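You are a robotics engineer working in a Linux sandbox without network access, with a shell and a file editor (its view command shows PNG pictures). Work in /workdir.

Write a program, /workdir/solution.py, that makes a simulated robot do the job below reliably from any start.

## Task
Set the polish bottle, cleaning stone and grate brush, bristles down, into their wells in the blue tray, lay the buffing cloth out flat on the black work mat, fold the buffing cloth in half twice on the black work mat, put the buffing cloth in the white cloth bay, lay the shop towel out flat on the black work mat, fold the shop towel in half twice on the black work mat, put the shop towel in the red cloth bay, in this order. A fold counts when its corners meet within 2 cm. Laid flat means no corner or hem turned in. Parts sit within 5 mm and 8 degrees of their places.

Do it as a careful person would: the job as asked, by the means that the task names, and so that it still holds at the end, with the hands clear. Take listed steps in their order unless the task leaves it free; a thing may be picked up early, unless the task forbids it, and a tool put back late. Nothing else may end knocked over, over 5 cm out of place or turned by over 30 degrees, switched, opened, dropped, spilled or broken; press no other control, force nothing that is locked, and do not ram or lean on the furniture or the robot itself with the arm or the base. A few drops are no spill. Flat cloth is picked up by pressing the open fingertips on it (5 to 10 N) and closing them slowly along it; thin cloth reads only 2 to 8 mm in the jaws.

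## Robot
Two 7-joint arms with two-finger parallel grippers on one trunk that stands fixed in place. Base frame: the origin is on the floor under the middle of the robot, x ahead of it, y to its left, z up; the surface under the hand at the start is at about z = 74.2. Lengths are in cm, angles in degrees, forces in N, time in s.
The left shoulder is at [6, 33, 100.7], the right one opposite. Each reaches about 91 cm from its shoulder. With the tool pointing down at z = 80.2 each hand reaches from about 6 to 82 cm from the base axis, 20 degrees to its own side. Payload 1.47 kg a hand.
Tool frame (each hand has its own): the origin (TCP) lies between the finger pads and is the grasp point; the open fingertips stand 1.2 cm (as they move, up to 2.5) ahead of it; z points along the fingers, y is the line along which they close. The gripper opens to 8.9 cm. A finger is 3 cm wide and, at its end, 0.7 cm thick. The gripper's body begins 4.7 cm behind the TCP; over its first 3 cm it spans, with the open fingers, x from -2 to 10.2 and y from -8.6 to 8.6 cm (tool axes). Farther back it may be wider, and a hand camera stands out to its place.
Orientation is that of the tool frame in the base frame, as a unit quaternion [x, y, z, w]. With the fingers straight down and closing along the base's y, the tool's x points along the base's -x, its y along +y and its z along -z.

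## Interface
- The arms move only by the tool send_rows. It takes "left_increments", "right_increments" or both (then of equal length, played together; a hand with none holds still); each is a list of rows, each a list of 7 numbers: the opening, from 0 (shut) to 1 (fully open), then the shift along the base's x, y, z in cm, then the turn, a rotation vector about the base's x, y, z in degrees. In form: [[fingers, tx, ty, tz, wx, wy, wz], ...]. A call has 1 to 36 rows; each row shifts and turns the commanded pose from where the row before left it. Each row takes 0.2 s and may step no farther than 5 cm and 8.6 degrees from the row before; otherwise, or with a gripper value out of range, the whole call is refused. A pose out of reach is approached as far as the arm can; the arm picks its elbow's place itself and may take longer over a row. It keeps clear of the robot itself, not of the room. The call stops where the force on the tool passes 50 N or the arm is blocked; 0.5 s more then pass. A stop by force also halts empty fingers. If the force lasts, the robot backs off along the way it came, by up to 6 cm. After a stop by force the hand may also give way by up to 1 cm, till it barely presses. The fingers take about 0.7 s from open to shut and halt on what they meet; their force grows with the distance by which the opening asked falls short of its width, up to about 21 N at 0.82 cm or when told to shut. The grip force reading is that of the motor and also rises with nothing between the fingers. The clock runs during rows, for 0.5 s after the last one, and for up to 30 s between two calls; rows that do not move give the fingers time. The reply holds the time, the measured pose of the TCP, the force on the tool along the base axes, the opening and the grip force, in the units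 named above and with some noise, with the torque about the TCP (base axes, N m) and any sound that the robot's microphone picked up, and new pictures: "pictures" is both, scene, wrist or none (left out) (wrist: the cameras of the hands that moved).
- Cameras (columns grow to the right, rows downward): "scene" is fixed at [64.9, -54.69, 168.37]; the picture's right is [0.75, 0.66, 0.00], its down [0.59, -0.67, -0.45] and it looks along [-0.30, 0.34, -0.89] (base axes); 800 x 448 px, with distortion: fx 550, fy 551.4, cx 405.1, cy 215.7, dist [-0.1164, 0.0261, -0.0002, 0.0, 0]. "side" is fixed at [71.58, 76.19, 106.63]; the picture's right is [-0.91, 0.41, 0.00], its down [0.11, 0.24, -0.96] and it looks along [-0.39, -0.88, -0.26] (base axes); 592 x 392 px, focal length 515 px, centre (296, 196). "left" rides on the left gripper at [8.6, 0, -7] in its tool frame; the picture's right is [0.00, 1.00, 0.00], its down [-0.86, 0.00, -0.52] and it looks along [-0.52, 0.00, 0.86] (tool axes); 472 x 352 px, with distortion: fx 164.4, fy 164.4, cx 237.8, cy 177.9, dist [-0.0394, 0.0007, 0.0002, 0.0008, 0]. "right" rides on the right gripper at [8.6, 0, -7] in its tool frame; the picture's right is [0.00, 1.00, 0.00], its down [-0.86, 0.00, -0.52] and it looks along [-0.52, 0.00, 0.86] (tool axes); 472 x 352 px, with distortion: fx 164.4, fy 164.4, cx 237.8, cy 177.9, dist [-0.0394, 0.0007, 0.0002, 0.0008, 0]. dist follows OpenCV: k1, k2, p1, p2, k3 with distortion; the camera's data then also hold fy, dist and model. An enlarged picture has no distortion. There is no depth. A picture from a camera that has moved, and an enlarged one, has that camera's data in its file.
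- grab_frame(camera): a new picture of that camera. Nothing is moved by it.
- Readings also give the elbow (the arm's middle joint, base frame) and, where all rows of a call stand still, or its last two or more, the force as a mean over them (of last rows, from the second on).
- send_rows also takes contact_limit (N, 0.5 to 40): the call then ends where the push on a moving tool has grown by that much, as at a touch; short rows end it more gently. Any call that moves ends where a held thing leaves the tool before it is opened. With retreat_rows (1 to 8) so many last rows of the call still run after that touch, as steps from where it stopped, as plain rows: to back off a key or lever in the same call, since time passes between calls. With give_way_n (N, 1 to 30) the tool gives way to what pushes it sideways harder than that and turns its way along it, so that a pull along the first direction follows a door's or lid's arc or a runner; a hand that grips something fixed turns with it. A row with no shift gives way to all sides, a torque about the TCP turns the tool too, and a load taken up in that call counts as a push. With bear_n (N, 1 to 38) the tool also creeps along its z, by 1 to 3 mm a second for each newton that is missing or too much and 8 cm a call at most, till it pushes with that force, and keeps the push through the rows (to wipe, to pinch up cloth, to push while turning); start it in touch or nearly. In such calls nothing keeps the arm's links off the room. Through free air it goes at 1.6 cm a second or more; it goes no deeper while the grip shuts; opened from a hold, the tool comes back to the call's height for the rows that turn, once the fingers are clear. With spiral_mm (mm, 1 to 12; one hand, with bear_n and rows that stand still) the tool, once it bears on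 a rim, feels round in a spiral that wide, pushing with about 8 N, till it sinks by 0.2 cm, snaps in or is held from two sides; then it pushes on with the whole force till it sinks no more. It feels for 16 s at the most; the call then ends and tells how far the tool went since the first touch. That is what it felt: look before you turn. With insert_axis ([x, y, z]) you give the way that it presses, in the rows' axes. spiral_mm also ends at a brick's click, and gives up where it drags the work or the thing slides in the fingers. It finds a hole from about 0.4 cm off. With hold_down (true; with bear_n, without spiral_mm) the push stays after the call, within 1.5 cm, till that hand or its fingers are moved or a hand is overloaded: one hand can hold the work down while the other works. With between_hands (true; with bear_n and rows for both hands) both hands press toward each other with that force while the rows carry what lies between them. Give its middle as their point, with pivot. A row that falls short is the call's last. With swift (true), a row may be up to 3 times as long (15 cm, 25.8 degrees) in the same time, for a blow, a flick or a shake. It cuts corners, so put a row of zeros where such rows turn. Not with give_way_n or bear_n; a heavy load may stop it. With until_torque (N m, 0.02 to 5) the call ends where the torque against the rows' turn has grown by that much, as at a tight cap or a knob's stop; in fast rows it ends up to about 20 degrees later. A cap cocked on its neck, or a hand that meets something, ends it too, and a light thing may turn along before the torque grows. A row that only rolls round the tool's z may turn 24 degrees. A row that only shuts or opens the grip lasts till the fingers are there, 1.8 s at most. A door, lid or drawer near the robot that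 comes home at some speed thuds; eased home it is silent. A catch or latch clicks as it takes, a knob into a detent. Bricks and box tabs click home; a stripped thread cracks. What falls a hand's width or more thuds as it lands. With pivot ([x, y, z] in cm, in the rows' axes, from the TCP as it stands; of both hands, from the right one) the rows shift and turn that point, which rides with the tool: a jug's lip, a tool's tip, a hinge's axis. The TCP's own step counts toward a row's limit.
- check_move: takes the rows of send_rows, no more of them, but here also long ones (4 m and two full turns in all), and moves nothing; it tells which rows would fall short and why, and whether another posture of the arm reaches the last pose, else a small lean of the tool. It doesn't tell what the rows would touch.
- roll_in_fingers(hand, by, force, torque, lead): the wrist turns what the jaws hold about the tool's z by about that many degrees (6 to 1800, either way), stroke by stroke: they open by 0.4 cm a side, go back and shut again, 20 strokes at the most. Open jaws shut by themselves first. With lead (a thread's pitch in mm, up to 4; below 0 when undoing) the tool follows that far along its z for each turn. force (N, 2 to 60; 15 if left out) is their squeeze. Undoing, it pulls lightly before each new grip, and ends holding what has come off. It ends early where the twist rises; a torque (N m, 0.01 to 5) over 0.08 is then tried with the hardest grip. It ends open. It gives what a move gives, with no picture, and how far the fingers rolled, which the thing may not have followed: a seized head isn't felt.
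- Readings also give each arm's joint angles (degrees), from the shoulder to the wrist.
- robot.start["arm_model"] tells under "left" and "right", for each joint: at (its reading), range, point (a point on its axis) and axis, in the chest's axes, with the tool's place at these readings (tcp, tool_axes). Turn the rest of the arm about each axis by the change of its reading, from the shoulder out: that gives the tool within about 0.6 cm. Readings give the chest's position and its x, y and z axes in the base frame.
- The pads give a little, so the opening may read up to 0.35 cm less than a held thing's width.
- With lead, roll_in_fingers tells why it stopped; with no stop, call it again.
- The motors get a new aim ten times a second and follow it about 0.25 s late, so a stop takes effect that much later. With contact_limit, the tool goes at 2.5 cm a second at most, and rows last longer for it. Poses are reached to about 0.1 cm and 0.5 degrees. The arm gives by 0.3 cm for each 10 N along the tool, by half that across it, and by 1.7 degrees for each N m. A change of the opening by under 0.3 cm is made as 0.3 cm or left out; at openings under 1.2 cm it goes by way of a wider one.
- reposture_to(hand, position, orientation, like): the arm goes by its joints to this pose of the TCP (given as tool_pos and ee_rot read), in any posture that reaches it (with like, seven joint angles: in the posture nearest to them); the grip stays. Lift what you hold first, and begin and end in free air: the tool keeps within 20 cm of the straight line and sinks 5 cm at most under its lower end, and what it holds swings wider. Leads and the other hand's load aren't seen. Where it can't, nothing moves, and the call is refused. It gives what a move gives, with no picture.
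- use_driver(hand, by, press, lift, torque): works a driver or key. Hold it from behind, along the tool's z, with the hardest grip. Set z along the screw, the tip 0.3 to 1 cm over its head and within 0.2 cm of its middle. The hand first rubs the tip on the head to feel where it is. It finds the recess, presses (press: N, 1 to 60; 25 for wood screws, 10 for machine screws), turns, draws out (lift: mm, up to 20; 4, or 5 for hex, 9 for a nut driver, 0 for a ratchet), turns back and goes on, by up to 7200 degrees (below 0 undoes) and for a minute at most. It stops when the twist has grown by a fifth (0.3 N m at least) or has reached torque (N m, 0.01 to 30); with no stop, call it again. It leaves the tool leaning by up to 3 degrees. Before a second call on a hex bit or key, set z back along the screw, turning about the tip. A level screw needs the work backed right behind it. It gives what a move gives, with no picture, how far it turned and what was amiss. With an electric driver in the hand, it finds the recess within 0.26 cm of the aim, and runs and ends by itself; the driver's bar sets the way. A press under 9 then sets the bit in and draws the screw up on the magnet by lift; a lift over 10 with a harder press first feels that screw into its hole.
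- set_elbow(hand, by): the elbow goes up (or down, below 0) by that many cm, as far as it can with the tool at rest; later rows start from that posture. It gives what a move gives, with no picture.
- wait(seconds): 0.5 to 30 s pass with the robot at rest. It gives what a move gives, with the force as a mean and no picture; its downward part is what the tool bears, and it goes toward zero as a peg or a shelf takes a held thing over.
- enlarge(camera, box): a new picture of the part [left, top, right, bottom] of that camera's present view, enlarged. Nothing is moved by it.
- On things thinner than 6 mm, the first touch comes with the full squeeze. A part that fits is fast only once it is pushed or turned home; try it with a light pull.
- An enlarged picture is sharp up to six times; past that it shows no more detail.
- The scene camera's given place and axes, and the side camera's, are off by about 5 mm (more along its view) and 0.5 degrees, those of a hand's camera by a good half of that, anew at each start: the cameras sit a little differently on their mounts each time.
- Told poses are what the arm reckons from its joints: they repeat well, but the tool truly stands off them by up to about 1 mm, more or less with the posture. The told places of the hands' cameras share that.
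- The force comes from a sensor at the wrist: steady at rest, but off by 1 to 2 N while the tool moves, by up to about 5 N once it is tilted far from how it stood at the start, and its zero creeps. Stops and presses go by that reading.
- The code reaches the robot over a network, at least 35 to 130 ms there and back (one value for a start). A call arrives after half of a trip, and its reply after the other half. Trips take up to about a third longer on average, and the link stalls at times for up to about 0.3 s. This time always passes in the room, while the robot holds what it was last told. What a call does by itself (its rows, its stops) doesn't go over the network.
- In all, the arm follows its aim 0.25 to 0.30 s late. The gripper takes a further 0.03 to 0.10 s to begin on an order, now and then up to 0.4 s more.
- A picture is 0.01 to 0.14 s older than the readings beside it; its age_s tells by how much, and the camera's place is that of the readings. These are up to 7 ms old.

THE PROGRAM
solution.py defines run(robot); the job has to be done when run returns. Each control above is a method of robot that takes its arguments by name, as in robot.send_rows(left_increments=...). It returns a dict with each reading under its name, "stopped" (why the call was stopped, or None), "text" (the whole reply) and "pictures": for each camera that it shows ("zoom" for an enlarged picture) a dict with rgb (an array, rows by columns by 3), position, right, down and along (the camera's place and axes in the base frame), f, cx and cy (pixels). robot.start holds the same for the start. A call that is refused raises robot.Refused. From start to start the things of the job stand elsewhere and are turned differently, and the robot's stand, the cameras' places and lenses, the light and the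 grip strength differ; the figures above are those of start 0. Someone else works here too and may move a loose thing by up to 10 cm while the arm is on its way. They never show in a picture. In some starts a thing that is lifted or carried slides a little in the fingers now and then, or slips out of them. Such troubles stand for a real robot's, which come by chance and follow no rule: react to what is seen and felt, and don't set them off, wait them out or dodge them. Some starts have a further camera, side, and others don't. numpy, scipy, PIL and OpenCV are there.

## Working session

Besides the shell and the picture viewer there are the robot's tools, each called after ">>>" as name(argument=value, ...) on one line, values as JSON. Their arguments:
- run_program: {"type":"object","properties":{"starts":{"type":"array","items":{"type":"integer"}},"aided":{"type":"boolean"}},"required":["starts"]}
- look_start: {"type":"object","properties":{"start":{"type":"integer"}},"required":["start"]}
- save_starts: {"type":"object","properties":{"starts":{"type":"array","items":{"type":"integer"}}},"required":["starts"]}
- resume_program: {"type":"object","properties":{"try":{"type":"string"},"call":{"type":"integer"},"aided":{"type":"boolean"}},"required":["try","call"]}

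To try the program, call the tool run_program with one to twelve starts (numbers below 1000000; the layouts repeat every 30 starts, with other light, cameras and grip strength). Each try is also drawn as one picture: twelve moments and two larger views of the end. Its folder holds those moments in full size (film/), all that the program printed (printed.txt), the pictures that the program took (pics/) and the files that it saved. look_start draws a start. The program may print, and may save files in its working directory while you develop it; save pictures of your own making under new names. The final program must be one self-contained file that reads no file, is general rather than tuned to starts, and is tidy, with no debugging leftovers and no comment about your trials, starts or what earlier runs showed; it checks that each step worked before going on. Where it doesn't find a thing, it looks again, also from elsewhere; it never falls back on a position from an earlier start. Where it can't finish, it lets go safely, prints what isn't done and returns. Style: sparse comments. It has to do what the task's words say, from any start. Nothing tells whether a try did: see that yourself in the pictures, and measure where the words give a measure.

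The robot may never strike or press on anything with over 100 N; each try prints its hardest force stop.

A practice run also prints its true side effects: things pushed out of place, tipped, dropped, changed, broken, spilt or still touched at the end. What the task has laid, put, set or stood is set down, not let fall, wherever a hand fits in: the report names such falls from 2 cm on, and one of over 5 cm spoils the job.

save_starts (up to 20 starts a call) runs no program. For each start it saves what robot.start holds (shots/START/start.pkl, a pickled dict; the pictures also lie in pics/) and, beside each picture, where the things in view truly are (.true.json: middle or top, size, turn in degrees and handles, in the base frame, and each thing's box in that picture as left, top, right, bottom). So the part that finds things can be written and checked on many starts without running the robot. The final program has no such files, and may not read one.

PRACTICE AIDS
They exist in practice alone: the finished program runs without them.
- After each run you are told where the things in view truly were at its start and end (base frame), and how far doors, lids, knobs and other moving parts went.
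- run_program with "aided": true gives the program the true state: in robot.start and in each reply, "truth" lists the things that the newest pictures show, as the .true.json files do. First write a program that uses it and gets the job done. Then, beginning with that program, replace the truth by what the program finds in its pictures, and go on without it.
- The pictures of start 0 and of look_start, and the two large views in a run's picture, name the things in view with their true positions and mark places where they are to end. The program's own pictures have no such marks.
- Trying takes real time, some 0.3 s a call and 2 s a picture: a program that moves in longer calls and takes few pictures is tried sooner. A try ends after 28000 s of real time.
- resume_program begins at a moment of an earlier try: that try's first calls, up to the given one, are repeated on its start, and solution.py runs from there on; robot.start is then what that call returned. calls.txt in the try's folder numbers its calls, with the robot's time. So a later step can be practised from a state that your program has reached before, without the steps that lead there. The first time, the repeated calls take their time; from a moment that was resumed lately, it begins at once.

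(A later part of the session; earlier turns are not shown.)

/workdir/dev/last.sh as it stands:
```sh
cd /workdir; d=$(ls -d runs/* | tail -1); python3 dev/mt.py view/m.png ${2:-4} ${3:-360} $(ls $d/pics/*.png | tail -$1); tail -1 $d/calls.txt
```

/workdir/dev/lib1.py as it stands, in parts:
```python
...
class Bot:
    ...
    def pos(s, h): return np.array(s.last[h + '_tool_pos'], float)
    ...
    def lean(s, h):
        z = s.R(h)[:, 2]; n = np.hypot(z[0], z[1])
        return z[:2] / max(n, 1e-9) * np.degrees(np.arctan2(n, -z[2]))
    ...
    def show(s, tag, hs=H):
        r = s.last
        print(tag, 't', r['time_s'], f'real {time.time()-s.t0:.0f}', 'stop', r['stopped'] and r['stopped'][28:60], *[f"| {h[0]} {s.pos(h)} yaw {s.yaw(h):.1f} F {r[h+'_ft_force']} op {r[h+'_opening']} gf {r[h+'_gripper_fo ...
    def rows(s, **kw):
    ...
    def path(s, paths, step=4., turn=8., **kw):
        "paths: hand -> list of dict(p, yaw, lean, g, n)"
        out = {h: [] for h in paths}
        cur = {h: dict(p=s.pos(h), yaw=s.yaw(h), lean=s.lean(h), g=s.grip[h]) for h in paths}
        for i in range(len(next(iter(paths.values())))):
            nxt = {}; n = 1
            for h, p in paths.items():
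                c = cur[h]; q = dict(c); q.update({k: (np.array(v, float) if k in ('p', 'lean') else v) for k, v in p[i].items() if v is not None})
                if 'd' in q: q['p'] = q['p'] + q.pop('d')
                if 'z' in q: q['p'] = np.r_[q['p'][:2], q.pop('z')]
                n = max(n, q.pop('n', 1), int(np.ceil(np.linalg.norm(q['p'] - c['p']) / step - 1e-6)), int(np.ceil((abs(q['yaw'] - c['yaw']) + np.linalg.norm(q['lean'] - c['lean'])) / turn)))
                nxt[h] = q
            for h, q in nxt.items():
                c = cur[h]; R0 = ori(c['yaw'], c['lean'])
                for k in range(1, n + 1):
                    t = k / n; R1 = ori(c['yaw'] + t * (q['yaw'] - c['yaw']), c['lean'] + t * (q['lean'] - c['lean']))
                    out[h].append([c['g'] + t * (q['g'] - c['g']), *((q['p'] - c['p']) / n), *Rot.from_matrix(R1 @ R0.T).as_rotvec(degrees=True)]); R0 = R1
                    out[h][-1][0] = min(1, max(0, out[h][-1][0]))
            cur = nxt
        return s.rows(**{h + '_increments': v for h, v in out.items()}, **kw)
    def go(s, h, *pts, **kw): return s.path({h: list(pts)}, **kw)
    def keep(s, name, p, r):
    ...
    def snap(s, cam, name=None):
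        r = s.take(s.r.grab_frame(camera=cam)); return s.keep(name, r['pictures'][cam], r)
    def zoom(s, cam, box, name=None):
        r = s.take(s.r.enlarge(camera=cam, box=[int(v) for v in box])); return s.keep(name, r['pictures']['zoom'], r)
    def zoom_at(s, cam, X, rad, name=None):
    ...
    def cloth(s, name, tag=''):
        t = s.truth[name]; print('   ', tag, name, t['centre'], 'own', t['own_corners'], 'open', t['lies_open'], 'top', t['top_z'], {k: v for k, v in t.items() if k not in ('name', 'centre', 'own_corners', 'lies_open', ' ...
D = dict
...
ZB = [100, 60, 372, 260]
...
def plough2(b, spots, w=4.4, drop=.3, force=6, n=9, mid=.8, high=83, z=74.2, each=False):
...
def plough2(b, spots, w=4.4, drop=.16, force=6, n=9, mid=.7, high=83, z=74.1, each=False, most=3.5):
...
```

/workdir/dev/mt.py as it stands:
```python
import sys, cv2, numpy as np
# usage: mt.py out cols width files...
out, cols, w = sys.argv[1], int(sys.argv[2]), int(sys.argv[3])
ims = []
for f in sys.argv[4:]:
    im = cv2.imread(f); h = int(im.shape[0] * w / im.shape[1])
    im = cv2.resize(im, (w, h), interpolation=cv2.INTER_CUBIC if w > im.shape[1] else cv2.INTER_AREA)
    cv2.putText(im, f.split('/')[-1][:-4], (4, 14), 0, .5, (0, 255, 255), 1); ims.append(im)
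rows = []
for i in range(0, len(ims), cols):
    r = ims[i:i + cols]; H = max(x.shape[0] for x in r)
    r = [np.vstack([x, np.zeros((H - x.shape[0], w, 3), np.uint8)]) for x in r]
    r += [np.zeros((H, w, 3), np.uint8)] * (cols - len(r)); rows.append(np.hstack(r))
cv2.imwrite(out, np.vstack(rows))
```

>>> resume_program(try="runs/030_start8", call=69, aided=true)

```text
start 8: the program ran to its end; ended at 142 s after 25 calls; force stops 0; side effects: buff cloth is still touched; picture: runs/036_start8/film.png
truly, at the start (base frame, cm): polish bottle middle [54.2, -4.1, 80.1], turned 105.0 degrees; cleaning stone middle [52.4, -17.3, 76.3], turned -41.0 degrees; grate brush middle [35.8, -12.0, 76.1], turned 14.0 degrees; buffing cloth middle [37.0, 22.6, 74.6], its own corners [[26.5, 36.2, 74.1], [28.3, 9.6, 74.1], [46.9, 9.1, 74.1], [46.5, 35.3, 74.1]], 62% lying open; black work mat top [45.6, -11.1, 74.2], turned -90.0 degrees; white cloth bay top [36.6, -45.3, 74.3], turned -90.0 degrees; shop towel middle [62.3, 23.3, 74.9], its own corners [[54.3, 36.2, 74.1], [50.6, 10.3, 74.2], [72.7, 11.2, 74.1], [72.6, 36.9, 74.1]], 61% lying open; red cloth bay top [54.6, -45.3, 74.3], turned -90.0 degrees; care kit tray middle [45.6, -42.1, 75.5], turned -90.0 degrees
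truly, at the end (base frame, cm): polish bottle middle [32.7, -32.6, 80.3], turned 105.0 degrees; cleaning stone middle [41.6, -32.6, 76.5], turned -89.0 degrees; grate brush middle [54.8, -32.6, 76.4], turned 90.0 degrees; buffing cloth middle [41.3, -10.0, 76.4], its own corners [[34.9, -0.5, 79.3], [35.0, -19.1, 79.5], [34.9, -19.0, 79.8], [35.5, 0.4, 78.4]], 39% lying open; black work mat top [45.6, -11.1, 74.2], turned -90.0 degrees; white cloth bay top [36.6, -45.3, 74.3], turned -90.0 degrees; shop towel middle [62.3, 23.3, 74.9], its own corners [[54.3, 36.2, 74.1], [50.6, 10.3, 74.2], [72.7, 11.2, 74.1], [72.6, 36.9, 74.1]], 61% lying open; red cloth bay top [54.6, -45.3, 74.3], turned -90.0 degrees; care kit tray middle [45.6, -42.1, 75.5], turned -90.0 degrees
     buffing cloth [41.8, -10.2, 74.4] own [[35.1, 4.4, 74.7], [35.1, -23.7, 75.1], [35.3, -23.8, 75.0], [35.3, 3.5, 74.6]] open 0.53 top 75.4 {}
at t 125.1 real 10 stop None | l [36.66  3.03 76.91] yaw -0.2 F [0.0, 0.4, -0.2] op 4.6 gf 0.1 | r [ 36.57 -22.63  76.8 ] yaw 0.1 F [0.4, -0.1, -0.1] op 4.6 gf 0.0
     tilt 1.6 cop toward outer 0.0 F [0. 0. 0.]
     tilt 2.29 cop toward outer -0.0 F [0. 0. 0.]
step t 126.7 real 14 stop None | l [36.67  3.01 76.59] yaw -0.1 F [-1.2, 2.1, 5.9] op 4.63 gf 0.7 | r [ 36.62 -22.59  76.62] yaw 0.0 F [-1.5, -0.8, 6.2] op 4.63 gf 0.8
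     tilt 1.95 cop toward outer 0.7 F [-1.2  1.7  6.1]
     tilt 1.95 cop toward outer 1.08 F [-1.9 -0.7  6.3]
step t 128.3 real 21 stop None | l [36.67  2.36 76.73] yaw 0.0 F [-0.9, 2.4, 5.2] op 3.33 gf 0.0 | r [ 36.69 -21.98  76.75] yaw 0.1 F [-0.2, -2.8, 4.6] op 3.28 gf 1.0
     tilt 1.83 cop toward outer -0.48 F [-0.9  2.   5.4]
     tilt 2.41 cop toward outer -0.27 F [-0.6 -2.7  4.7]
step t 130.0 real 28 stop None | l [36.71  1.83 76.81] yaw -0.1 F [-0.5, 3.6, 5.4] op 1.92 gf 1.2 | r [ 36.76 -21.4   76.8 ] yaw -0.1 F [0.0, -3.3, 5.1] op 1.87 gf 0.2
     tilt 3.32 cop toward outer -0.75 F [-0.5  3.2  5.6]
     tilt 3.55 cop toward outer 0.16 F [-0.4 -3.2  5.2]
step t 132.3 real 40 stop None | l [36.69  1.04 76.85] yaw 0.1 F [-0.6, 1.4, 4.8] op 0.68 gf 0.1 | r [ 36.76 -20.71  76.82] yaw 0.0 F [0.9, -2.6, 4.8] op 0.57 gf 2.9
     tilt 3.55 cop toward outer -0.14 F [-0.6  1.   5. ]
     tilt 3.67 cop toward outer -1.32 F [ 0.5 -2.5  4.9]
half t 132.3 real 41 stop None | l [36.69  1.04 76.85] yaw 0.1 F [-0.6, 1.4, 4.8] op 0.68 gf 0.1 | r [ 36.76 -20.71  76.82] yaw 0.0 F [0.9, -2.6, 4.8] op 0.57 gf 2.9
     tilt 3.55 cop toward outer -0.14 F [-0.6  1.   5. ]
     tilt 3.67 cop toward outer -1.32 F [ 0.5 -2.5  4.9]
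weak [(0.57, 3.0)]
pinched t 141.0 real 75 stop None | l [36.67  1.17 76.84] yaw 0.2 F [0.3, 0.6, 0.8] op 0.23 gf 18.4 | r [ 36.7  -20.7   76.82] yaw -0.1 F [0.9, -0.9, 3.1] op 0.44 gf 13.8
     buffing cloth [41.6, -10.1, 74.5] own [[35.0, 1.0, 74.3], [35.2, -20.7, 74.6], [35.1, -20.6, 74.8], [35.2, 1.2, 74.3]] open 0.46 top 76.3 {}
up t 142.3 real 81 stop None | l [36.66 -0.3  81.81] yaw 0.2 F [0.0, 0.7, -0.5] op 0.23 gf 17.9 | r [ 36.6  -19.18  81.79] yaw -0.0 F [0.6, -0.1, 0.0] op 0.44 gf 13.3
     buffing cloth [41.3, -10.0, 76.4] own [[34.9, -0.5, 79.3], [35.0, -19.1, 79.5], [34.9, -19.0, 79.8], [35.5, 0.4, 78.4]] open 0.39 top 81.3 {}
```

```bash
cd /workdir; sh dev/last.sh 12 4 400
```

```text
94 142.3 s enlarge
```

View /workdir/view/m.png

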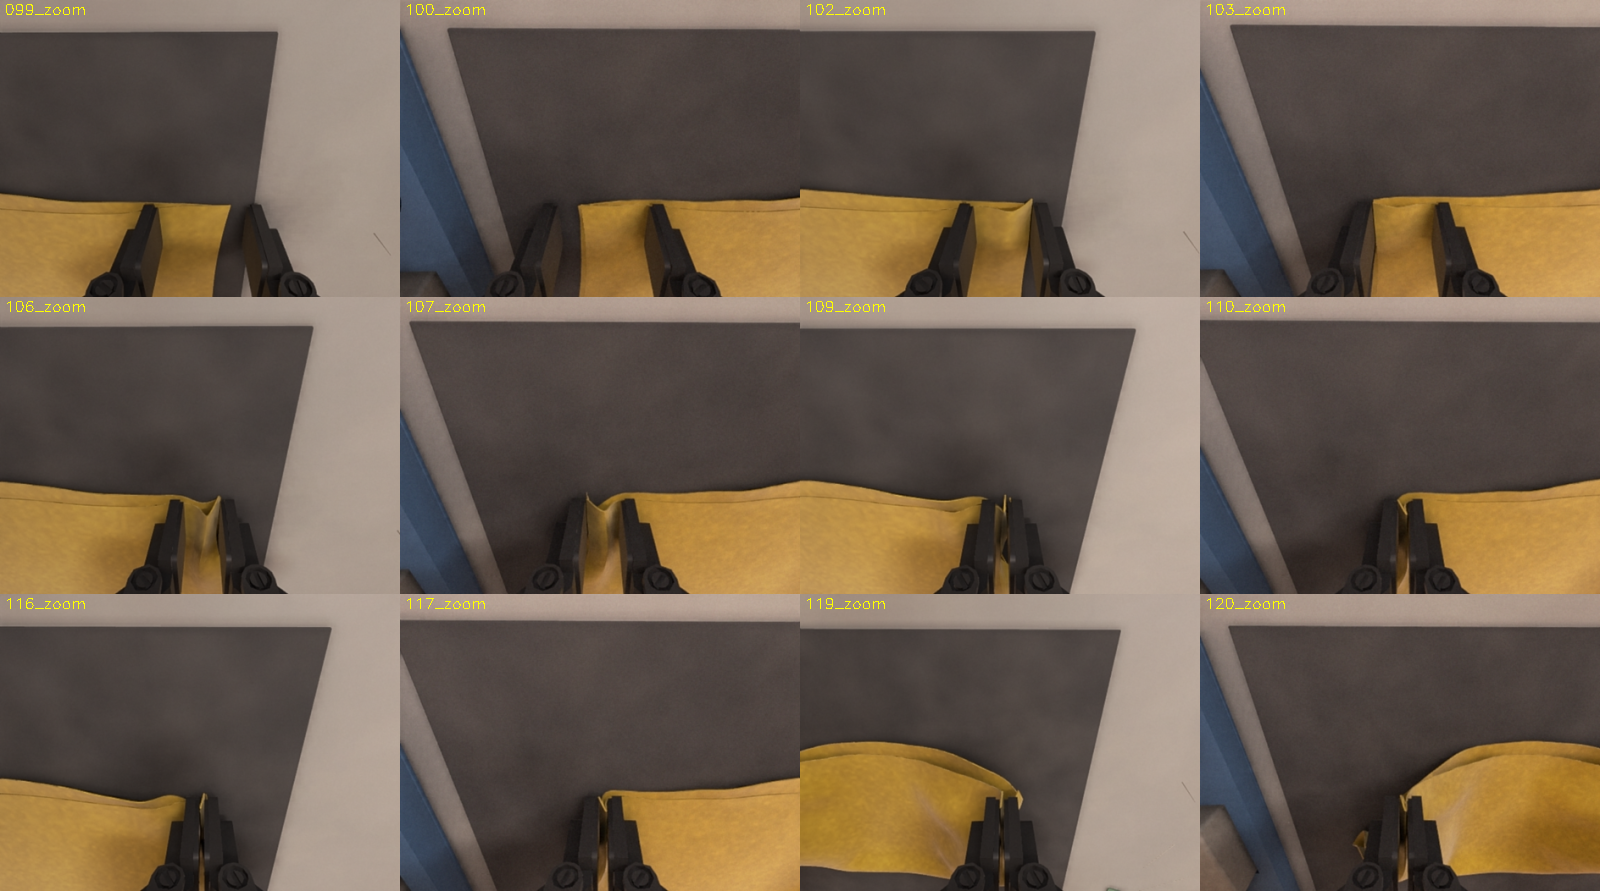

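```bash
cd /workdir; cat > dev/e22.py <<'E'
def run(robot):
    b = Bot(robot); N = 'buffing cloth'; b.snap('right'); b.cloth(N)
    c = np.array(b.truth[N]['own_corners'])[:, :2]; yl = (c[0, 1] + c[3, 1]) / 2; yr = (c[1, 1] + c[2, 1]) / 2
    b.path({'left': [D(p=[45, 25, 95]), D(p=[33, 15, 92], yaw=0, lean=(12, 0))], 'right': [D(p=[45, -15, 95]), D(p=[51, -8, 92], yaw=-180, lean=(-12, 0))]}); b.show('turned')
    for y in (3, -20):
        b.path({'left': [D(p=[36.4, y, 82], lean=(12, 0), g=.5)], 'right': [D(p=[47.6, y, 82], lean=(-12, 0), g=.5)]})
        r = robot.check_move(left_increments=[[.5, 0, 0, 0, 0, 2, 0]] * 8, right_increments=[[.5, 0, 0, 0, 0, -2, 0]] * 8); print(r['text'])
    for y in (3, -20):
        b.path({'left': [D(p=[36.4, y, 82], lean=(12, 0), g=.5)], 'right': [D(p=[47.6, y, 82], lean=(-12, 0), g=.5)]})
        for k in (9, 6, 3, 0):
            b.path({'left': [D(p=[36.4, y, 82], lean=(k, 0), n=2)], 'right': [D(p=[47.6, y, 82], lean=(-k, 0), n=2)]}, contact_limit=5); b.show(k); print(b.lean('left'), b.lean('right'), b.last['stopped'])
            if b.last['stopped']: break
        b.snap('scene')
E
cat dev/lib1.py dev/e22.py > solution.py
```

```text
(no output)
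```

>>> resume_program(try="runs/030_start8", call=69, aided=true)

```text
start 8: the program ran to its end; ended at 140 s after 18 calls; force stops 0; side effects: none; picture: runs/037_start8/film.png
truly, at the start (base frame, cm): polish bottle middle [54.2, -4.1, 80.1], turned 105.0 degrees; cleaning stone middle [52.4, -17.3, 76.3], turned -41.0 degrees; grate brush middle [35.8, -12.0, 76.1], turned 14.0 degrees; buffing cloth middle [37.0, 22.6, 74.6], its own corners [[26.5, 36.2, 74.1], [28.3, 9.6, 74.1], [46.9, 9.1, 74.1], [46.5, 35.3, 74.1]], 62% lying open; black work mat top [45.6, -11.1, 74.2], turned -90.0 degrees; white cloth bay top [36.6, -45.3, 74.3], turned -90.0 degrees; shop towel middle [62.3, 23.3, 74.9], its own corners [[54.3, 36.2, 74.1], [50.6, 10.3, 74.2], [72.7, 11.2, 74.1], [72.6, 36.9, 74.1]], 61% lying open; red cloth bay top [54.6, -45.3, 74.3], turned -90.0 degrees; care kit tray middle [45.6, -42.1, 75.5], turned -90.0 degrees
truly, at the end (base frame, cm): polish bottle middle [32.7, -32.6, 80.3], turned 105.0 degrees; cleaning stone middle [41.6, -32.6, 76.5], turned -89.0 degrees; grate brush middle [54.8, -32.6, 76.4], turned 90.0 degrees; buffing cloth middle [41.8, -10.2, 74.4], its own corners [[35.1, 4.4, 74.7], [35.1, -23.7, 75.1], [35.3, -23.8, 75.0], [35.3, 3.5, 74.6]], 53% lying open; black work mat top [45.6, -11.1, 74.2], turned -90.0 degrees; white cloth bay top [36.6, -45.3, 74.3], turned -90.0 degrees; shop towel middle [62.3, 23.3, 74.9], its own corners [[54.3, 36.2, 74.1], [50.6, 10.3, 74.2], [72.7, 11.2, 74.1], [72.6, 36.9, 74.1]], 61% lying open; red cloth bay top [54.6, -45.3, 74.3], turned -90.0 degrees; care kit tray middle [45.6, -42.1, 75.5], turned -90.0 degrees
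     buffing cloth [41.8, -10.2, 74.4] own [[35.1, 4.4, 74.7], [35.1, -23.7, 75.1], [35.3, -23.8, 75.0], [35.3, 3.5, 74.6]] open 0.53 top 75.4 {}
turned t 122.5 real 5 stop None | l [32.97 15.03 92.  ] yaw -0.2 F [-0.4, 1.1, 0.0] op 1.56 gf 0.0 | r [51.04 -7.97 92.1 ] yaw -179.9 F [0.3, -0.1, -0.1] op 5.33 gf 0.1
every row is in reach
every row is in reach
9 t 130.6 real 11 stop None | l [36.37  2.97 82.02] yaw -0.2 F [0.0, 0.3, -0.1] op 4.39 gf 0.2 | r [47.57  3.02 81.93] yaw -179.9 F [0.5, -0.1, 0.0] op 4.45 gf 0.2
[ 8.95 -0.02] [-9.18 -0.12] None
6 t 131.6 real 13 stop None | l [36.42  3.06 82.03] yaw -0.3 F [0.1, 0.9, -0.2] op 4.39 gf 0.1 | r [47.6   3.   82.06] yaw -179.8 F [0.8, -0.1, -0.1] op 4.45 gf 0.1
[5.96 0.1 ] [-5.96 -0.36] None
3 t 132.6 real 13 stop None | l [36.46  2.92 81.95] yaw -0.2 F [0.1, 0.2, -0.2] op 4.39 gf 0.1 | r [47.58  3.   81.98] yaw -179.7 F [0.6, 0.0, 0.0] op 4.45 gf 0.1
[3.09 0.22] [-2.98  0.11] None
0 t 133.6 real 14 stop None | l [36.37  3.04 82.04] yaw -0.3 F [-0.1, 0.0, 0.0] op 4.39 gf 0.0 | r [47.63  2.95 81.94] yaw -179.7 F [0.6, 0.0, 0.0] op 4.45 gf 0.0
[-0.12 -0.23] [ 0.   -0.11] None
9 t 136.4 real 17 stop None | l [ 36.29 -20.03  81.99] yaw -0.3 F [-0.1, 0.6, -0.2] op 4.39 gf 0.0 | r [ 47.65 -20.02  82.  ] yaw -179.8 F [0.4, -0.1, 0.0] op 4.45 gf 0.0
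[ 9.29 -0.49] [-9.18  0.21] None
6 t 137.4 real 18 stop None | l [ 36.41 -20.04  82.04] yaw -0.2 F [-0.6, -0.2, 0.2] op 4.39 gf 0.1 | r [ 47.56 -20.01  81.97] yaw -179.7 F [0.5, -0.2, 0.0] op 4.45 gf 0.1
[5.73 0.22] [-5.96 -0.13] None
3 t 138.4 real 18 stop None | l [ 36.41 -19.93  81.98] yaw -0.3 F [-0.1, 0.5, -0.3] op 4.39 gf 0.1 | r [ 47.66 -19.93  82.11] yaw -179.7 F [0.6, -0.1, 0.0] op 4.45 gf 0.1
[3.09 0.22] [-3.09 -0.35] None
0 t 139.8 real 19 stop None | l [ 36.44 -19.98  82.02] yaw -0.2 F [-0.2, 0.4, 0.1] op 4.39 gf 0.0 | r [ 47.56 -20.04  81.96] yaw -179.8 F [0.5, -0.2, 0.0] op 4.45 gf 0.0
[-0.   -0.11] [0.23 0.46] None
```

```bash
cd /workdir; sh dev/last.sh 2 2 800
```

```text
87 139.8 s grab_frame
```

View /workdir/view/m.png

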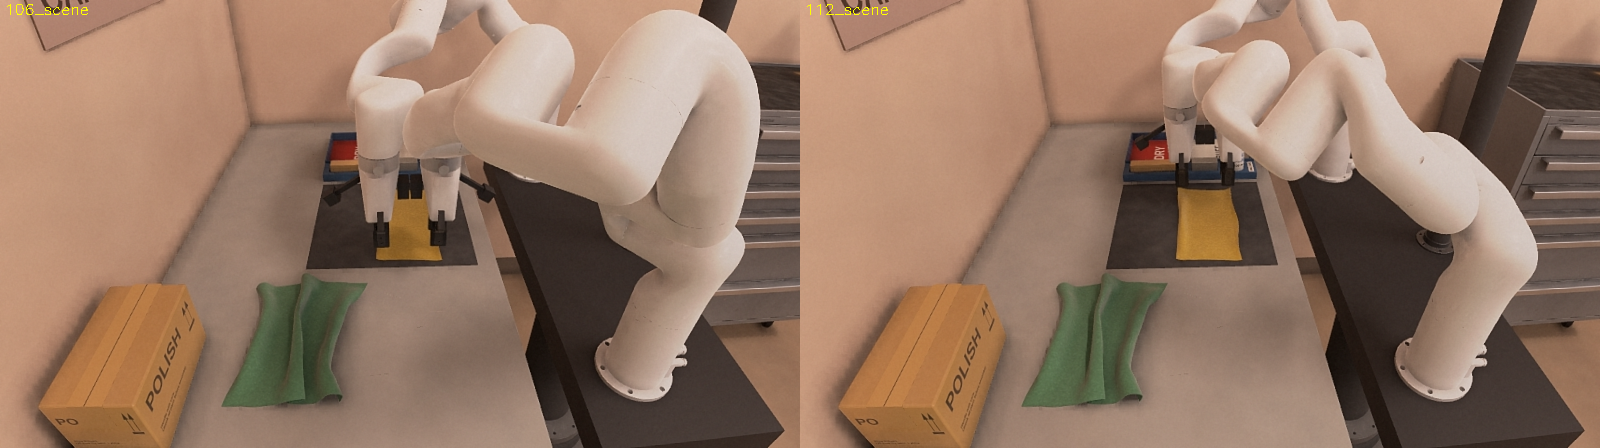

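```bash
cd /workdir; cat > dev/e22.py <<'E'
def run(robot):
    b = Bot(robot); N = 'buffing cloth'; b.snap('right'); b.cloth(N)
    c = np.array(b.truth[N]['own_corners'])[:, :2]; yl = (c[0, 1] + c[3, 1]) / 2; yr = (c[1, 1] + c[2, 1]) / 2
    b.path({'left': [D(p=[45, 25, 95]), D(p=[33, 15, 92], yaw=0, lean=(0, 0))], 'right': [D(p=[45, -15, 95]), D(p=[51, -8, 92], yaw=-180, lean=(0, 0))]}); b.show('turned')
    plough2(b, {'left': ([36.2, yl - 3.3], (0, 1), (-1, 0), 0, 0), 'right': ([48.0, yl - 3.3], (0, 1), (1, 0), 0, -180)}, w=4.6, drop=.165)
    b.zoom_at('scene', [42, 1, 88], 14); b.zoom('right', ZB); b.zoom('left', ZB); b.cloth(N)
    if min(b.last[h + '_opening'] for h in H) < .1: return
    b.path({h: [D(d=[0, -1, 3], lean=(0, 0))] for h in H}, step=2); b.zoom('right', ZB); b.zoom('left', ZB); b.cloth(N)
    X = {h: b.pos(h)[0] for h in H}; ym = (yl + yr) / 2
    b.path({h: [D(p=[X[h], y, z], lean=(0, l)) for y, z, l in ((yl - 6, 83.5, 0), (ym + 2, 86.5, 0), (ym - 4, 85, 10), (yr + 5, 80, 25))] for h in H}, step=2); b.show('over'); b.zoom('right', ZB); b.zoom('left', ZB); b.cloth(N)
    b.path({h: [D(p=[X[h], yr + 1.8, 77.5], lean=(0, 30))] for h in H}, step=1); b.show('down'); b.zoom('right', ZB); b.zoom('left', ZB); b.cloth(N)
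    b.path({h: [D(g=2 / 8.9, d=[0, -.5, .3], n=2), D(n=2)] for h in H}); b.zoom('right', ZB); b.zoom('left', ZB); b.cloth(N)
    b.path({h: [D(d=[0, -2, 1.5], n=3), D(d=[0, 0, 3]), D(d=[0, 6, 2], lean=(0, 0))] for h in H}); b.zoom('right', ZB); b.zoom('left', ZB); b.cloth(N)
E
cat dev/lib1.py dev/e22.py > solution.py
```

```text
(no output)
```

>>> resume_program(try="runs/030_start8", call=69, aided=true)

```text
start 8: the program ran to its end; ended at 132 s after 11 calls; force stops 0; side effects: none; picture: runs/038_start8/film.png
truly, at the start (base frame, cm): polish bottle middle [54.2, -4.1, 80.1], turned 105.0 degrees; cleaning stone middle [52.4, -17.3, 76.3], turned -41.0 degrees; grate brush middle [35.8, -12.0, 76.1], turned 14.0 degrees; buffing cloth middle [37.0, 22.6, 74.6], its own corners [[26.5, 36.2, 74.1], [28.3, 9.6, 74.1], [46.9, 9.1, 74.1], [46.5, 35.3, 74.1]], 62% lying open; black work mat top [45.6, -11.1, 74.2], turned -90.0 degrees; white cloth bay top [36.6, -45.3, 74.3], turned -90.0 degrees; shop towel middle [62.3, 23.3, 74.9], its own corners [[54.3, 36.2, 74.1], [50.6, 10.3, 74.2], [72.7, 11.2, 74.1], [72.6, 36.9, 74.1]], 61% lying open; red cloth bay top [54.6, -45.3, 74.3], turned -90.0 degrees; care kit tray middle [45.6, -42.1, 75.5], turned -90.0 degrees
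truly, at the end (base frame, cm): polish bottle middle [32.7, -32.6, 80.3], turned 105.0 degrees; cleaning stone middle [41.6, -32.6, 76.5], turned -89.0 degrees; grate brush middle [54.8, -32.6, 76.4], turned 90.0 degrees; buffing cloth middle [41.8, -10.2, 74.4], its own corners [[35.1, 4.4, 74.7], [35.1, -23.7, 75.1], [35.3, -23.8, 75.0], [35.3, 3.5, 74.6]], 53% lying open; black work mat top [45.6, -11.1, 74.2], turned -90.0 degrees; white cloth bay top [36.6, -45.3, 74.3], turned -90.0 degrees; shop towel middle [62.3, 23.3, 74.9], its own corners [[54.3, 36.2, 74.1], [50.6, 10.3, 74.2], [72.7, 11.2, 74.1], [72.6, 36.9, 74.1]], 61% lying open; red cloth bay top [54.6, -45.3, 74.3], turned -90.0 degrees; care kit tray middle [45.6, -42.1, 75.5], turned -90.0 degrees
     buffing cloth [41.8, -10.2, 74.4] own [[35.1, 4.4, 74.7], [35.1, -23.7, 75.1], [35.3, -23.8, 75.0], [35.3, 3.5, 74.6]] open 0.53 top 75.4 {}
turned t 122.1 real 5 stop None | l [33.06 15.13 92.06] yaw -0.3 F [0.2, 0.3, 0.1] op 1.56 gf 0.0 | r [51.01 -8.14 92.09] yaw -180.1 F [0.3, -0.1, 0.0] op 5.33 gf 0.1
at t 126.8 real 9 stop None | l [35.57  5.36 84.5 ] yaw 0.1 F [0.3, 0.4, -0.2] op 4.6 gf 0.1 | r [48.02  3.04 80.96] yaw -179.9 F [0.3, 0.1, -0.1] op 4.6 gf 0.0
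     tilt 1.38 cop toward outer 0.0 F [0. 0. 0.]
     tilt 2.06 cop toward outer 0.0 F [0. 0. 0.]
half t 129.8 real 11 stop None | l [35.64  3.41 81.67] yaw 0.2 F [0.1, 0.4, 0.2] op 0.65 gf 0.0 | r [47.96  1.01 77.88] yaw -179.9 F [0.6, 0.0, 0.2] op 0.68 gf 0.0
     tilt 3.44 cop toward outer 0.06 F [-0.2  0.   0.4]
     tilt 3.44 cop toward outer 3.29 F [ 0.3 -0.1  0.3]
pinched t 131.8 real 13 stop None | l [35.61  3.41 81.91] yaw 0.2 F [0.3, 0.6, -0.4] op 0.0 gf 17.9 | r [47.99  1.02 78.12] yaw -179.9 F [0.5, 0.0, 0.0] op 0.0 gf 18.0
     buffing cloth [41.8, -10.2, 74.4] own [[35.1, 4.4, 74.7], [35.1, -23.7, 75.1], [35.3, -23.8, 75.0], [35.3, 3.5, 74.6]] open 0.53 top 75.4 {}
```

```bash
cd /workdir; sh dev/last.sh 13 4 400
```

```text
80 132.0 s enlarge
```

View /workdir/view/m.png

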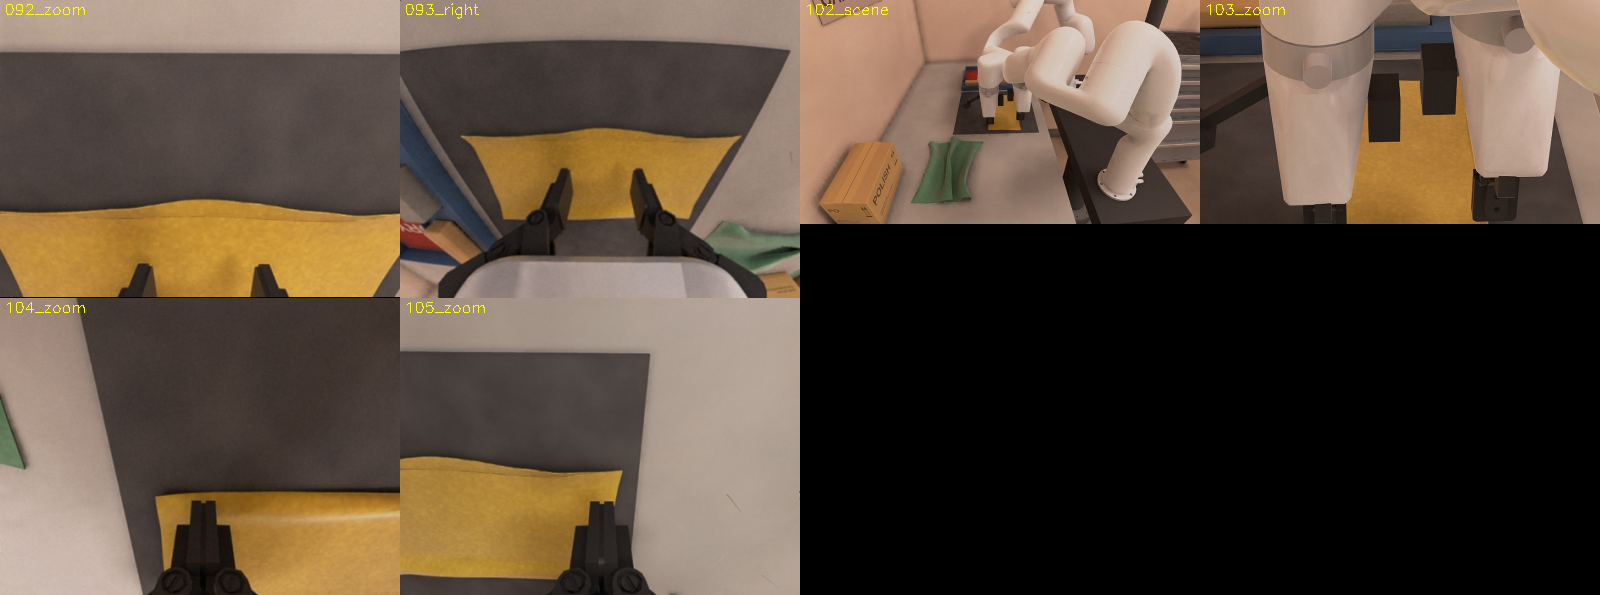

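```bash
cd /workdir; python3 - <<'E'
s=open('dev/lib1.py').read()
s=s.replace("""        return s.rows(**{h + '_increments': v for h, v in out.items()}, **kw)
""","""        r = s.rows(**{h + '_increments': v for h, v in out.items()}, **kw)
        if not r['stopped'] and 'bear_n' not in kw and max(np.linalg.norm(s.pos(h) - cur[h]['p']) for h in cur) > .9: print('SHORT', {h: (cur[h]['p'], s.pos(h)) for h in cur}, r['text'][:900])
        return r
""")
open('dev/lib1.py','w').write(s)
E
cat dev/lib1.py dev/e22.py > solution.py; cat runs/038_start8/calls.txt | tail -12
```

```text
69 115.8 s enlarge
70 115.8 s grab_frame
71 122.1 s send_rows
72 125.6 s send_rows
73 126.8 s send_rows
74 129.8 s send_rows
75 130.8 s send_rows
76 131.8 s send_rows
77 131.8 s grab_frame
78 131.9 s enlarge
79 131.9 s enlarge
80 132.0 s enlarge
```

>>> resume_program(try="runs/030_start8", call=69, aided=true)

```text
start 8: the program ran to its end; ended at 131 s after 11 calls; force stops 0; side effects: none; picture: runs/039_start8/film.png
truly, at the start (base frame, cm): polish bottle middle [54.2, -4.1, 80.1], turned 105.0 degrees; cleaning stone middle [52.4, -17.3, 76.3], turned -41.0 degrees; grate brush middle [35.8, -12.0, 76.1], turned 14.0 degrees; buffing cloth middle [37.0, 22.6, 74.6], its own corners [[26.5, 36.2, 74.1], [28.3, 9.6, 74.1], [46.9, 9.1, 74.1], [46.5, 35.3, 74.1]], 62% lying open; black work mat top [45.6, -11.1, 74.2], turned -90.0 degrees; white cloth bay top [36.6, -45.3, 74.3], turned -90.0 degrees; shop towel middle [62.3, 23.3, 74.9], its own corners [[54.3, 36.2, 74.1], [50.6, 10.3, 74.2], [72.7, 11.2, 74.1], [72.6, 36.9, 74.1]], 61% lying open; red cloth bay top [54.6, -45.3, 74.3], turned -90.0 degrees; care kit tray middle [45.6, -42.1, 75.5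], turned -90.0 degrees
truly, at the end (base frame, cm): polish bottle middle [32.7, -32.6, 80.3], turned 105.0 degrees; cleaning stone middle [41.6, -32.6, 76.5], turned -89.0 degrees; grate brush middle [54.8, -32.6, 76.4], turned 90.0 degrees; buffing cloth middle [41.8, -10.2, 74.4], its own corners [[35.1, 4.4, 74.7], [35.1, -23.7, 75.1], [35.3, -23.8, 75.0], [35.3, 3.5, 74.6]], 53% lying open; black work mat top [45.6, -11.1, 74.2], turned -90.0 degrees; white cloth bay top [36.6, -45.3, 74.3], turned -90.0 degrees; shop towel middle [62.3, 23.3, 74.9], its own corners [[54.3, 36.2, 74.1], [50.6, 10.3, 74.2], [72.7, 11.2, 74.1], [72.6, 36.9, 74.1]], 61% lying open; red cloth bay top [54.6, -45.3, 74.3], turned -90.0 degrees; care kit tray middle [45.6, -42.1, 75.5], turned -90.0 degrees
.41]
left hand out of reach, approached as far as the arm can: row 5 (row 5: the arm would meet the other arm; short by 3.0 cm and 0.0 degrees)
right_tool_pos: [48.08, 3.04, 83.09]
right_ee_rot: [1.0, 0.0, 0.002, 0.014]
right_ft_force: [0.5, 0.2, 0.1]
right_wrist_torque: [-0.01, 0.07, 0.0]
right_opening: 4.6
right_gripper_force: 0.0
right_joint angles: [42.8, 25.7, -2.0, 105.9, -0.7, 49.4, 41.4]
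right_elbow: [18.92, -21.31, 124.79]
left joints allow a turn about the tool's z of: [50.0, -80.0]
right joints allow a turn about the tool's z of: [0.0, -250.0]
chest position: [0.0, 0.0, 100.68]
ches
SHORT {'left': (array([36.2 ,  3.02, 76.79]), array([35.6 ,  5.52, 84.84])), 'right': (array([48.  ,  3.02, 76.79]), array([47.97,  3.04, 80.95]))} time_s: 126.2
left_tool_pos: [35.6, 5.52, 84.84]
left_ee_rot: [0.001, 1.0, -0.009, -0.001]
left_ft_force: [0.0, 0.8, 0.1]
left_wrist_torque: [-0.11, -0.01, 0.01]
left_opening: 4.6
left_gripper_force: 0.2
left_joint angles: [-47.7, 43.1, 94.3, 137.1, -51.6, 59.0, -99.6]
left_elbow: [23.2, 44.11, 122.31]
left hand out of reach, approached as far as the arm can: row 1 (row 1: the arm would meet the other arm; short by 2.8 cm and 0.0 degrees)
right_tool_pos: [47.97, 3.04, 80.95]
right_ee_rot: [1.0, 0.001, 0.001, 0.016]
right_ft_force: [0.7, -0.2, 0.1]
right_wrist_torque: [0.05, 0.1, 0.0]
right_opening: 4.6
right_gripper_force: 0.1
right_joint angles: [31.8, 28.2, 10.3, 106.5, -8.5, 47.2, 46.7]
right_elbow: [21.11, -22.52, 124.09]
left joints allow a turn about the tool's z of: [80.0, -310.0]
right joints allow a turn about the tool's z of: [70.0, -250.0]
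chest position: [0.0, 0.0, 100.68]
ch
at t 126.2 real 8 stop None | l [35.6   5.52 84.84] yaw -0.1 F [0.0, 0.8, 0.1] op 4.6 gf 0.2 | r [47.97  3.04 80.95] yaw -179.9 F [0.7, -0.2, 0.1] op 4.6 gf 0.1
     tilt 1.03 cop toward outer 0.0 F [0. 0. 0.]
     tilt 1.83 cop toward outer 0.0 F [0. 0. 0.]
half t 129.3 real 10 stop None | l [35.65  3.51 81.94] yaw 0.0 F [0.2, 0.2, 0.1] op 0.65 gf 0.0 | r [47.88  0.98 77.7 ] yaw -179.8 F [0.5, 0.1, 0.0] op 0.68 gf 0.1
     tilt 3.55 cop toward outer 9.5 F [ 0.2 -0.6  0. ]
     tilt 3.67 cop toward outer -6.76 F [-0.2  0.3 -0.1]
pinched t 131.2 real 12 stop None | l [35.61  3.54 82.06] yaw 0.0 F [0.2, 0.5, -0.1] op 0.0 gf 17.6 | r [47.9   1.   77.94] yaw -179.8 F [0.5, 0.0, -0.1] op 0.0 gf 17.2
     buffing cloth [41.8, -10.2, 74.4] own [[35.1, 4.4, 74.7], [35.1, -23.7, 75.1], [35.3, -23.8, 75.0], [35.3, 3.5, 74.6]] open 0.53 top 75.4 {}
```

```bash
cd /workdir; cat > dev/e22.py <<'E'
def run(robot):
    b = Bot(robot); N = 'buffing cloth'; b.snap('right'); b.cloth(N)
    c = np.array(b.truth[N]['own_corners'])[:, :2]; yl = (c[0, 1] + c[3, 1]) / 2; yr = (c[1, 1] + c[2, 1]) / 2
    b.path({'left': [D(p=[52, -18, 85], yaw=180, lean=(0, 0))], 'right': [D(p=[34, -18, 85], yaw=0, lean=(0, 0))]}); b.show('turned')
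    plough2(b, {'right': ([36.2, yr + 3.3], (0, -1), (-1, 0), 0, 0), 'left': ([48.0, yr + 3.3], (0, -1), (1, 0), 0, 180)}, w=4.6, drop=.165)
    b.zoom('right', ZB); b.zoom('left', ZB); b.cloth(N)
    if min(b.last[h + '_opening'] for h in H) < .1: return
    S = {'left': -5, 'right': 5}
    b.path({h: [D(d=[0, 1, 3], lean=(S[h], 0))] for h in H}, step=2); b.zoom('right', ZB); b.zoom('left', ZB); b.cloth(N)
    X = {h: b.pos(h)[0] for h in H}; ym = (yl + yr) / 2
    b.path({h: [D(p=[X[h], y, z], lean=(S[h], -l)) for y, z, l in ((yr + 6, 83.5, 0), (ym - 2, 86.5, 0), (ym + 4, 85, 10), (yl - 5, 80, 25))] for h in H}, step=2); b.show('over'); b.zoom('right', ZB); b.zoom('left', ZB); b.cloth(N)
    b.path({h: [D(p=[X[h], yl - 1.8, 77.5], lean=(S[h], -30))] for h in H}, step=1); b.show('down'); b.zoom('right', ZB); b.zoom('left', ZB); b.cloth(N)
    b.path({h: [D(g=2 / 8.9, d=[0, .5, .3], n=2), D(n=2)] for h in H}); b.zoom('right', ZB); b.zoom('left', ZB); b.cloth(N)
    b.path({h: [D(d=[0, 2, 1.5], n=3), D(d=[0, 0, 3]), D(d=[0, -6, 2], lean=(S[h], 0))] for h in H}); b.zoom('right', ZB); b.zoom('left', ZB); b.cloth(N)
E
cat dev/lib1.py dev/e22.py > solution.py
```

```text
(no output)
```

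>>> resume_program(try="runs/030_start8", call=69, aided=true)

```text
start 8: the program ran to its end; ended at 130 s after 11 calls; force stops 0; side effects: buff cloth is still touched; picture: runs/040_start8/film.png
truly, at the start (base frame, cm): polish bottle middle [54.2, -4.1, 80.1], turned 105.0 degrees; cleaning stone middle [52.4, -17.3, 76.3], turned -41.0 degrees; grate brush middle [35.8, -12.0, 76.1], turned 14.0 degrees; buffing cloth middle [37.0, 22.6, 74.6], its own corners [[26.5, 36.2, 74.1], [28.3, 9.6, 74.1], [46.9, 9.1, 74.1], [46.5, 35.3, 74.1]], 62% lying open; black work mat top [45.6, -11.1, 74.2], turned -90.0 degrees; white cloth bay top [36.6, -45.3, 74.3], turned -90.0 degrees; shop towel middle [62.3, 23.3, 74.9], its own corners [[54.3, 36.2, 74.1], [50.6, 10.3, 74.2], [72.7, 11.2, 74.1], [72.6, 36.9, 74.1]], 61% lying open; red cloth bay top [54.6, -45.3, 74.3], turned -90.0 degrees; care kit tray middle [45.6, -42.1, 75.5], turned -90.0 degrees
truly, at the end (base frame, cm): polish bottle middle [32.7, -32.6, 80.3], turned 105.0 degrees; cleaning stone middle [41.6, -32.6, 76.5], turned -89.0 degrees; grate brush middle [54.8, -32.6, 76.4], turned 90.0 degrees; buffing cloth middle [41.8, -10.1, 74.3], its own corners [[35.1, 4.4, 74.7], [35.0, -23.7, 74.8], [35.1, -23.8, 74.7], [35.3, 3.5, 74.6]], 53% lying open; black work mat top [45.6, -11.1, 74.2], turned -90.0 degrees; white cloth bay top [36.6, -45.3, 74.3], turned -90.0 degrees; shop towel middle [62.3, 23.3, 74.9], its own corners [[54.3, 36.2, 74.1], [50.6, 10.3, 74.2], [72.7, 11.2, 74.1], [72.6, 36.9, 74.1]], 61% lying open; red cloth bay top [54.6, -45.3, 74.3], turned -90.0 degrees; care kit tray middle [45.6, -42.1, 75.5], turned -90.0 degrees
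 far as the arm can: row 3 (row 3: the arm would meet the other arm; short by 0.7 cm and 0.0 degrees)
right_tool_pos: [36.24, -22.87, 82.99]
right_ee_rot: [-0.002, 1.0, 0.015, -0.001]
right_ft_force: [0.4, 0.0, -0.1]
right_wrist_torque: [0.01, 0.06, 0.0]
right_opening: 4.6
right_gripper_force: 0.1
right_joint angles: [168.6, 17.4, -149.0, 157.9, 17.3, 38.0, -175.4]
right_elbow: [2.2, -29.51, 130.01]
left joints allow a turn about the tool's z of: [220.0, 0.0]
right joints allow a turn about the tool's z of: [40.0, 0.0]
chest position: [0.0, 0.0, 100.68
SHORT {'right': (array([ 36.2 , -22.82,  76.79]), array([ 36.19, -22.82,  79.93])), 'left': (array([ 48.  , -22.82,  76.79]), array([ 48.25, -22.53,  80.53]))} time_s: 122.2
left_tool_pos: [48.25, -22.53, 80.53]
left_ee_rot: [1.0, 0.0, 0.001, -0.011]
left_ft_force: [0.1, 0.6, 0.2]
left_wrist_torque: [-0.08, 0.01, 0.01]
left_opening: 4.55
left_gripper_force: 0.2
left_joint angles: [-124.2, -59.8, 174.3, 52.3, 4.4, 69.1, 51.2]
left_elbow: [22.2, 10.21, 110.91]
left hand out of reach, approached as far as the arm can: row 1 (row 1: the arm would meet the other arm; short by 0.4 cm and 0.0 degrees)
right_tool_pos: [36.19, -22.82, 79.93]
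right_ee_rot: [-0.002, 1.0, 0.015, -0.001]
right_ft_force: [0.5, -0.2, 0.0]
right_wrist_torque: [0.04, 0.07, 0.01]
right_opening: 4.6
right_gripper_force: 0.0
right_joint angles: [163.4, 11.4, -142.9, 159.3, 17.0, 30.5, -174.9]
right_elbow: [5.29, -29.5, 130.21]
left joints allow a turn about the tool's z of: [220.0, 0.0]
right joints allow a turn about the tool's z of: [20.0, 0.0]
chest position: [0.0, 0.0, 100.68]
at t 122.2 real 4 stop None | r [ 36.19 -22.82  79.93] yaw 0.2 F [0.5, -0.2, 0.0] op 4.6 gf 0.0 | l [ 48.25 -22.53  80.53] yaw 180.0 F [0.1, 0.6, 0.2] op 4.55 gf 0.2
     tilt 1.72 cop toward outer -0.0 F [0. 0. 0.]
     tilt 1.26 cop toward outer -0.0 F [0. 0. 0.]
half t 125.2 real 9 stop None | r [ 36.24 -20.75  77.04] yaw 0.3 F [0.6, 0.0, 0.1] op 0.65 gf 0.1 | l [ 48.27 -20.52  76.91] yaw 179.9 F [0.1, 0.5, 0.5] op 0.73 gf 0.7
     tilt 3.44 cop toward outer 3.51 F [0.1 0.2 0.1]
     tilt 3.67 cop toward outer 2.8 F [ 0.  -0.1  0.3]
weak [(0.0, 8.0)]
pinched t 130.0 real 21 stop None | r [ 36.21 -20.75  77.22] yaw 0.3 F [0.5, 0.0, -0.1] op 0.0 gf 17.9 | l [ 48.26 -20.52  76.92] yaw 179.9 F [0.0, 0.1, -0.2] op 0.0 gf 17.8
     buffing cloth [41.8, -10.1, 74.3] own [[35.1, 4.4, 74.7], [35.0, -23.7, 74.8], [35.1, -23.8, 74.7], [35.3, 3.5, 74.6]] open 0.53 top 75.3 {}
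```

```bash
cd /workdir; sh dev/last.sh 12 4 400
```

```text
80 130.1 s enlarge
```

View /workdir/view/m.png

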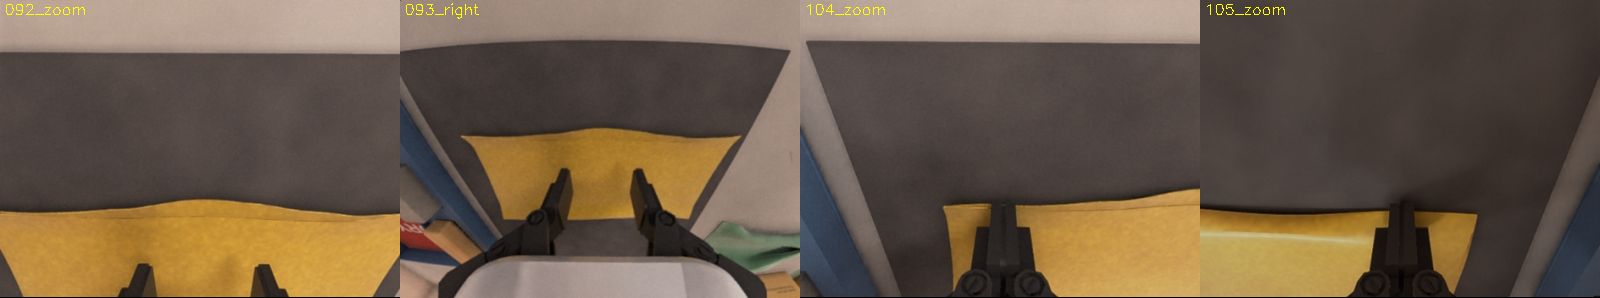

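```bash
cd /workdir; cat > dev/e22.py <<'E'
def run(robot):
    b = Bot(robot); N = 'buffing cloth'; b.snap('right'); b.cloth(N)
    c = np.array(b.truth[N]['own_corners'])[:, :2]; yl = (c[0, 1] + c[3, 1]) / 2; yr = (c[1, 1] + c[2, 1]) / 2
    b.path({'left': [D(p=[53, -16, 85], yaw=180, lean=(0, 0))], 'right': [D(p=[35, -18, 85], yaw=0, lean=(0, 0))]}); b.show('turned')
    plough2(b, {'right': ([36.3, yr + 3.3], (0, -1), (-1, 0), 0, 0)}, w=4.6, drop=.165)
    b.go('right', D(d=[-.6, 0, .5], lean=(14, 0), n=3)); b.zoom('right', ZB); b.zoom('left', ZB); b.cloth(N)
    plough2(b, {'left': ([47.7, yr + 3.3], (0, -1), (1, 0), 0, 180)}, w=4.6, drop=.165, high=80)
    b.zoom('right', ZB); b.zoom('left', ZB); b.cloth(N)
    if min(b.last[h + '_opening'] for h in H) < .1: return
    S = {'left': 0, 'right': 12}
    b.path({h: [D(p=[b.pos(h)[0], yr + 4.3, 80], lean=(S[h], 0))] for h in H}, step=2); b.zoom('right', ZB); b.zoom('left', ZB); b.cloth(N)
    X = {h: b.pos(h)[0] for h in H}; ym = (yl + yr) / 2
    b.path({h: [D(p=[X[h], y, z], lean=(S[h], -l)) for y, z, l in ((yr + 7, 83.5, 0), (ym - 2, 86.5, 0), (ym + 4, 85, 10), (yl - 5, 80, 25))] for h in H}, step=2); b.show('over'); b.zoom('right', ZB); b.zoom('left', ZB); b.cloth(N)
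    b.path({h: [D(p=[X[h], yl - 1.8, 77.5], lean=(S[h], -30))] for h in H}, step=1); b.show('down'); b.zoom('right', ZB); b.zoom('left', ZB); b.cloth(N)
    b.path({h: [D(g=2 / 8.9, d=[0, .5, .3], n=2), D(n=2)] for h in H}); b.zoom('right', ZB); b.zoom('left', ZB); b.cloth(N)
    b.path({h: [D(d=[0, 2, 1.5], n=3), D(d=[0, 0, 3]), D(d=[0, -6, 2], lean=(S[h], 0))] for h in H}); b.zoom('right', ZB); b.zoom('left', ZB); b.cloth(N)
E
cat dev/lib1.py dev/e22.py > solution.py
```

```text
(no output)
```

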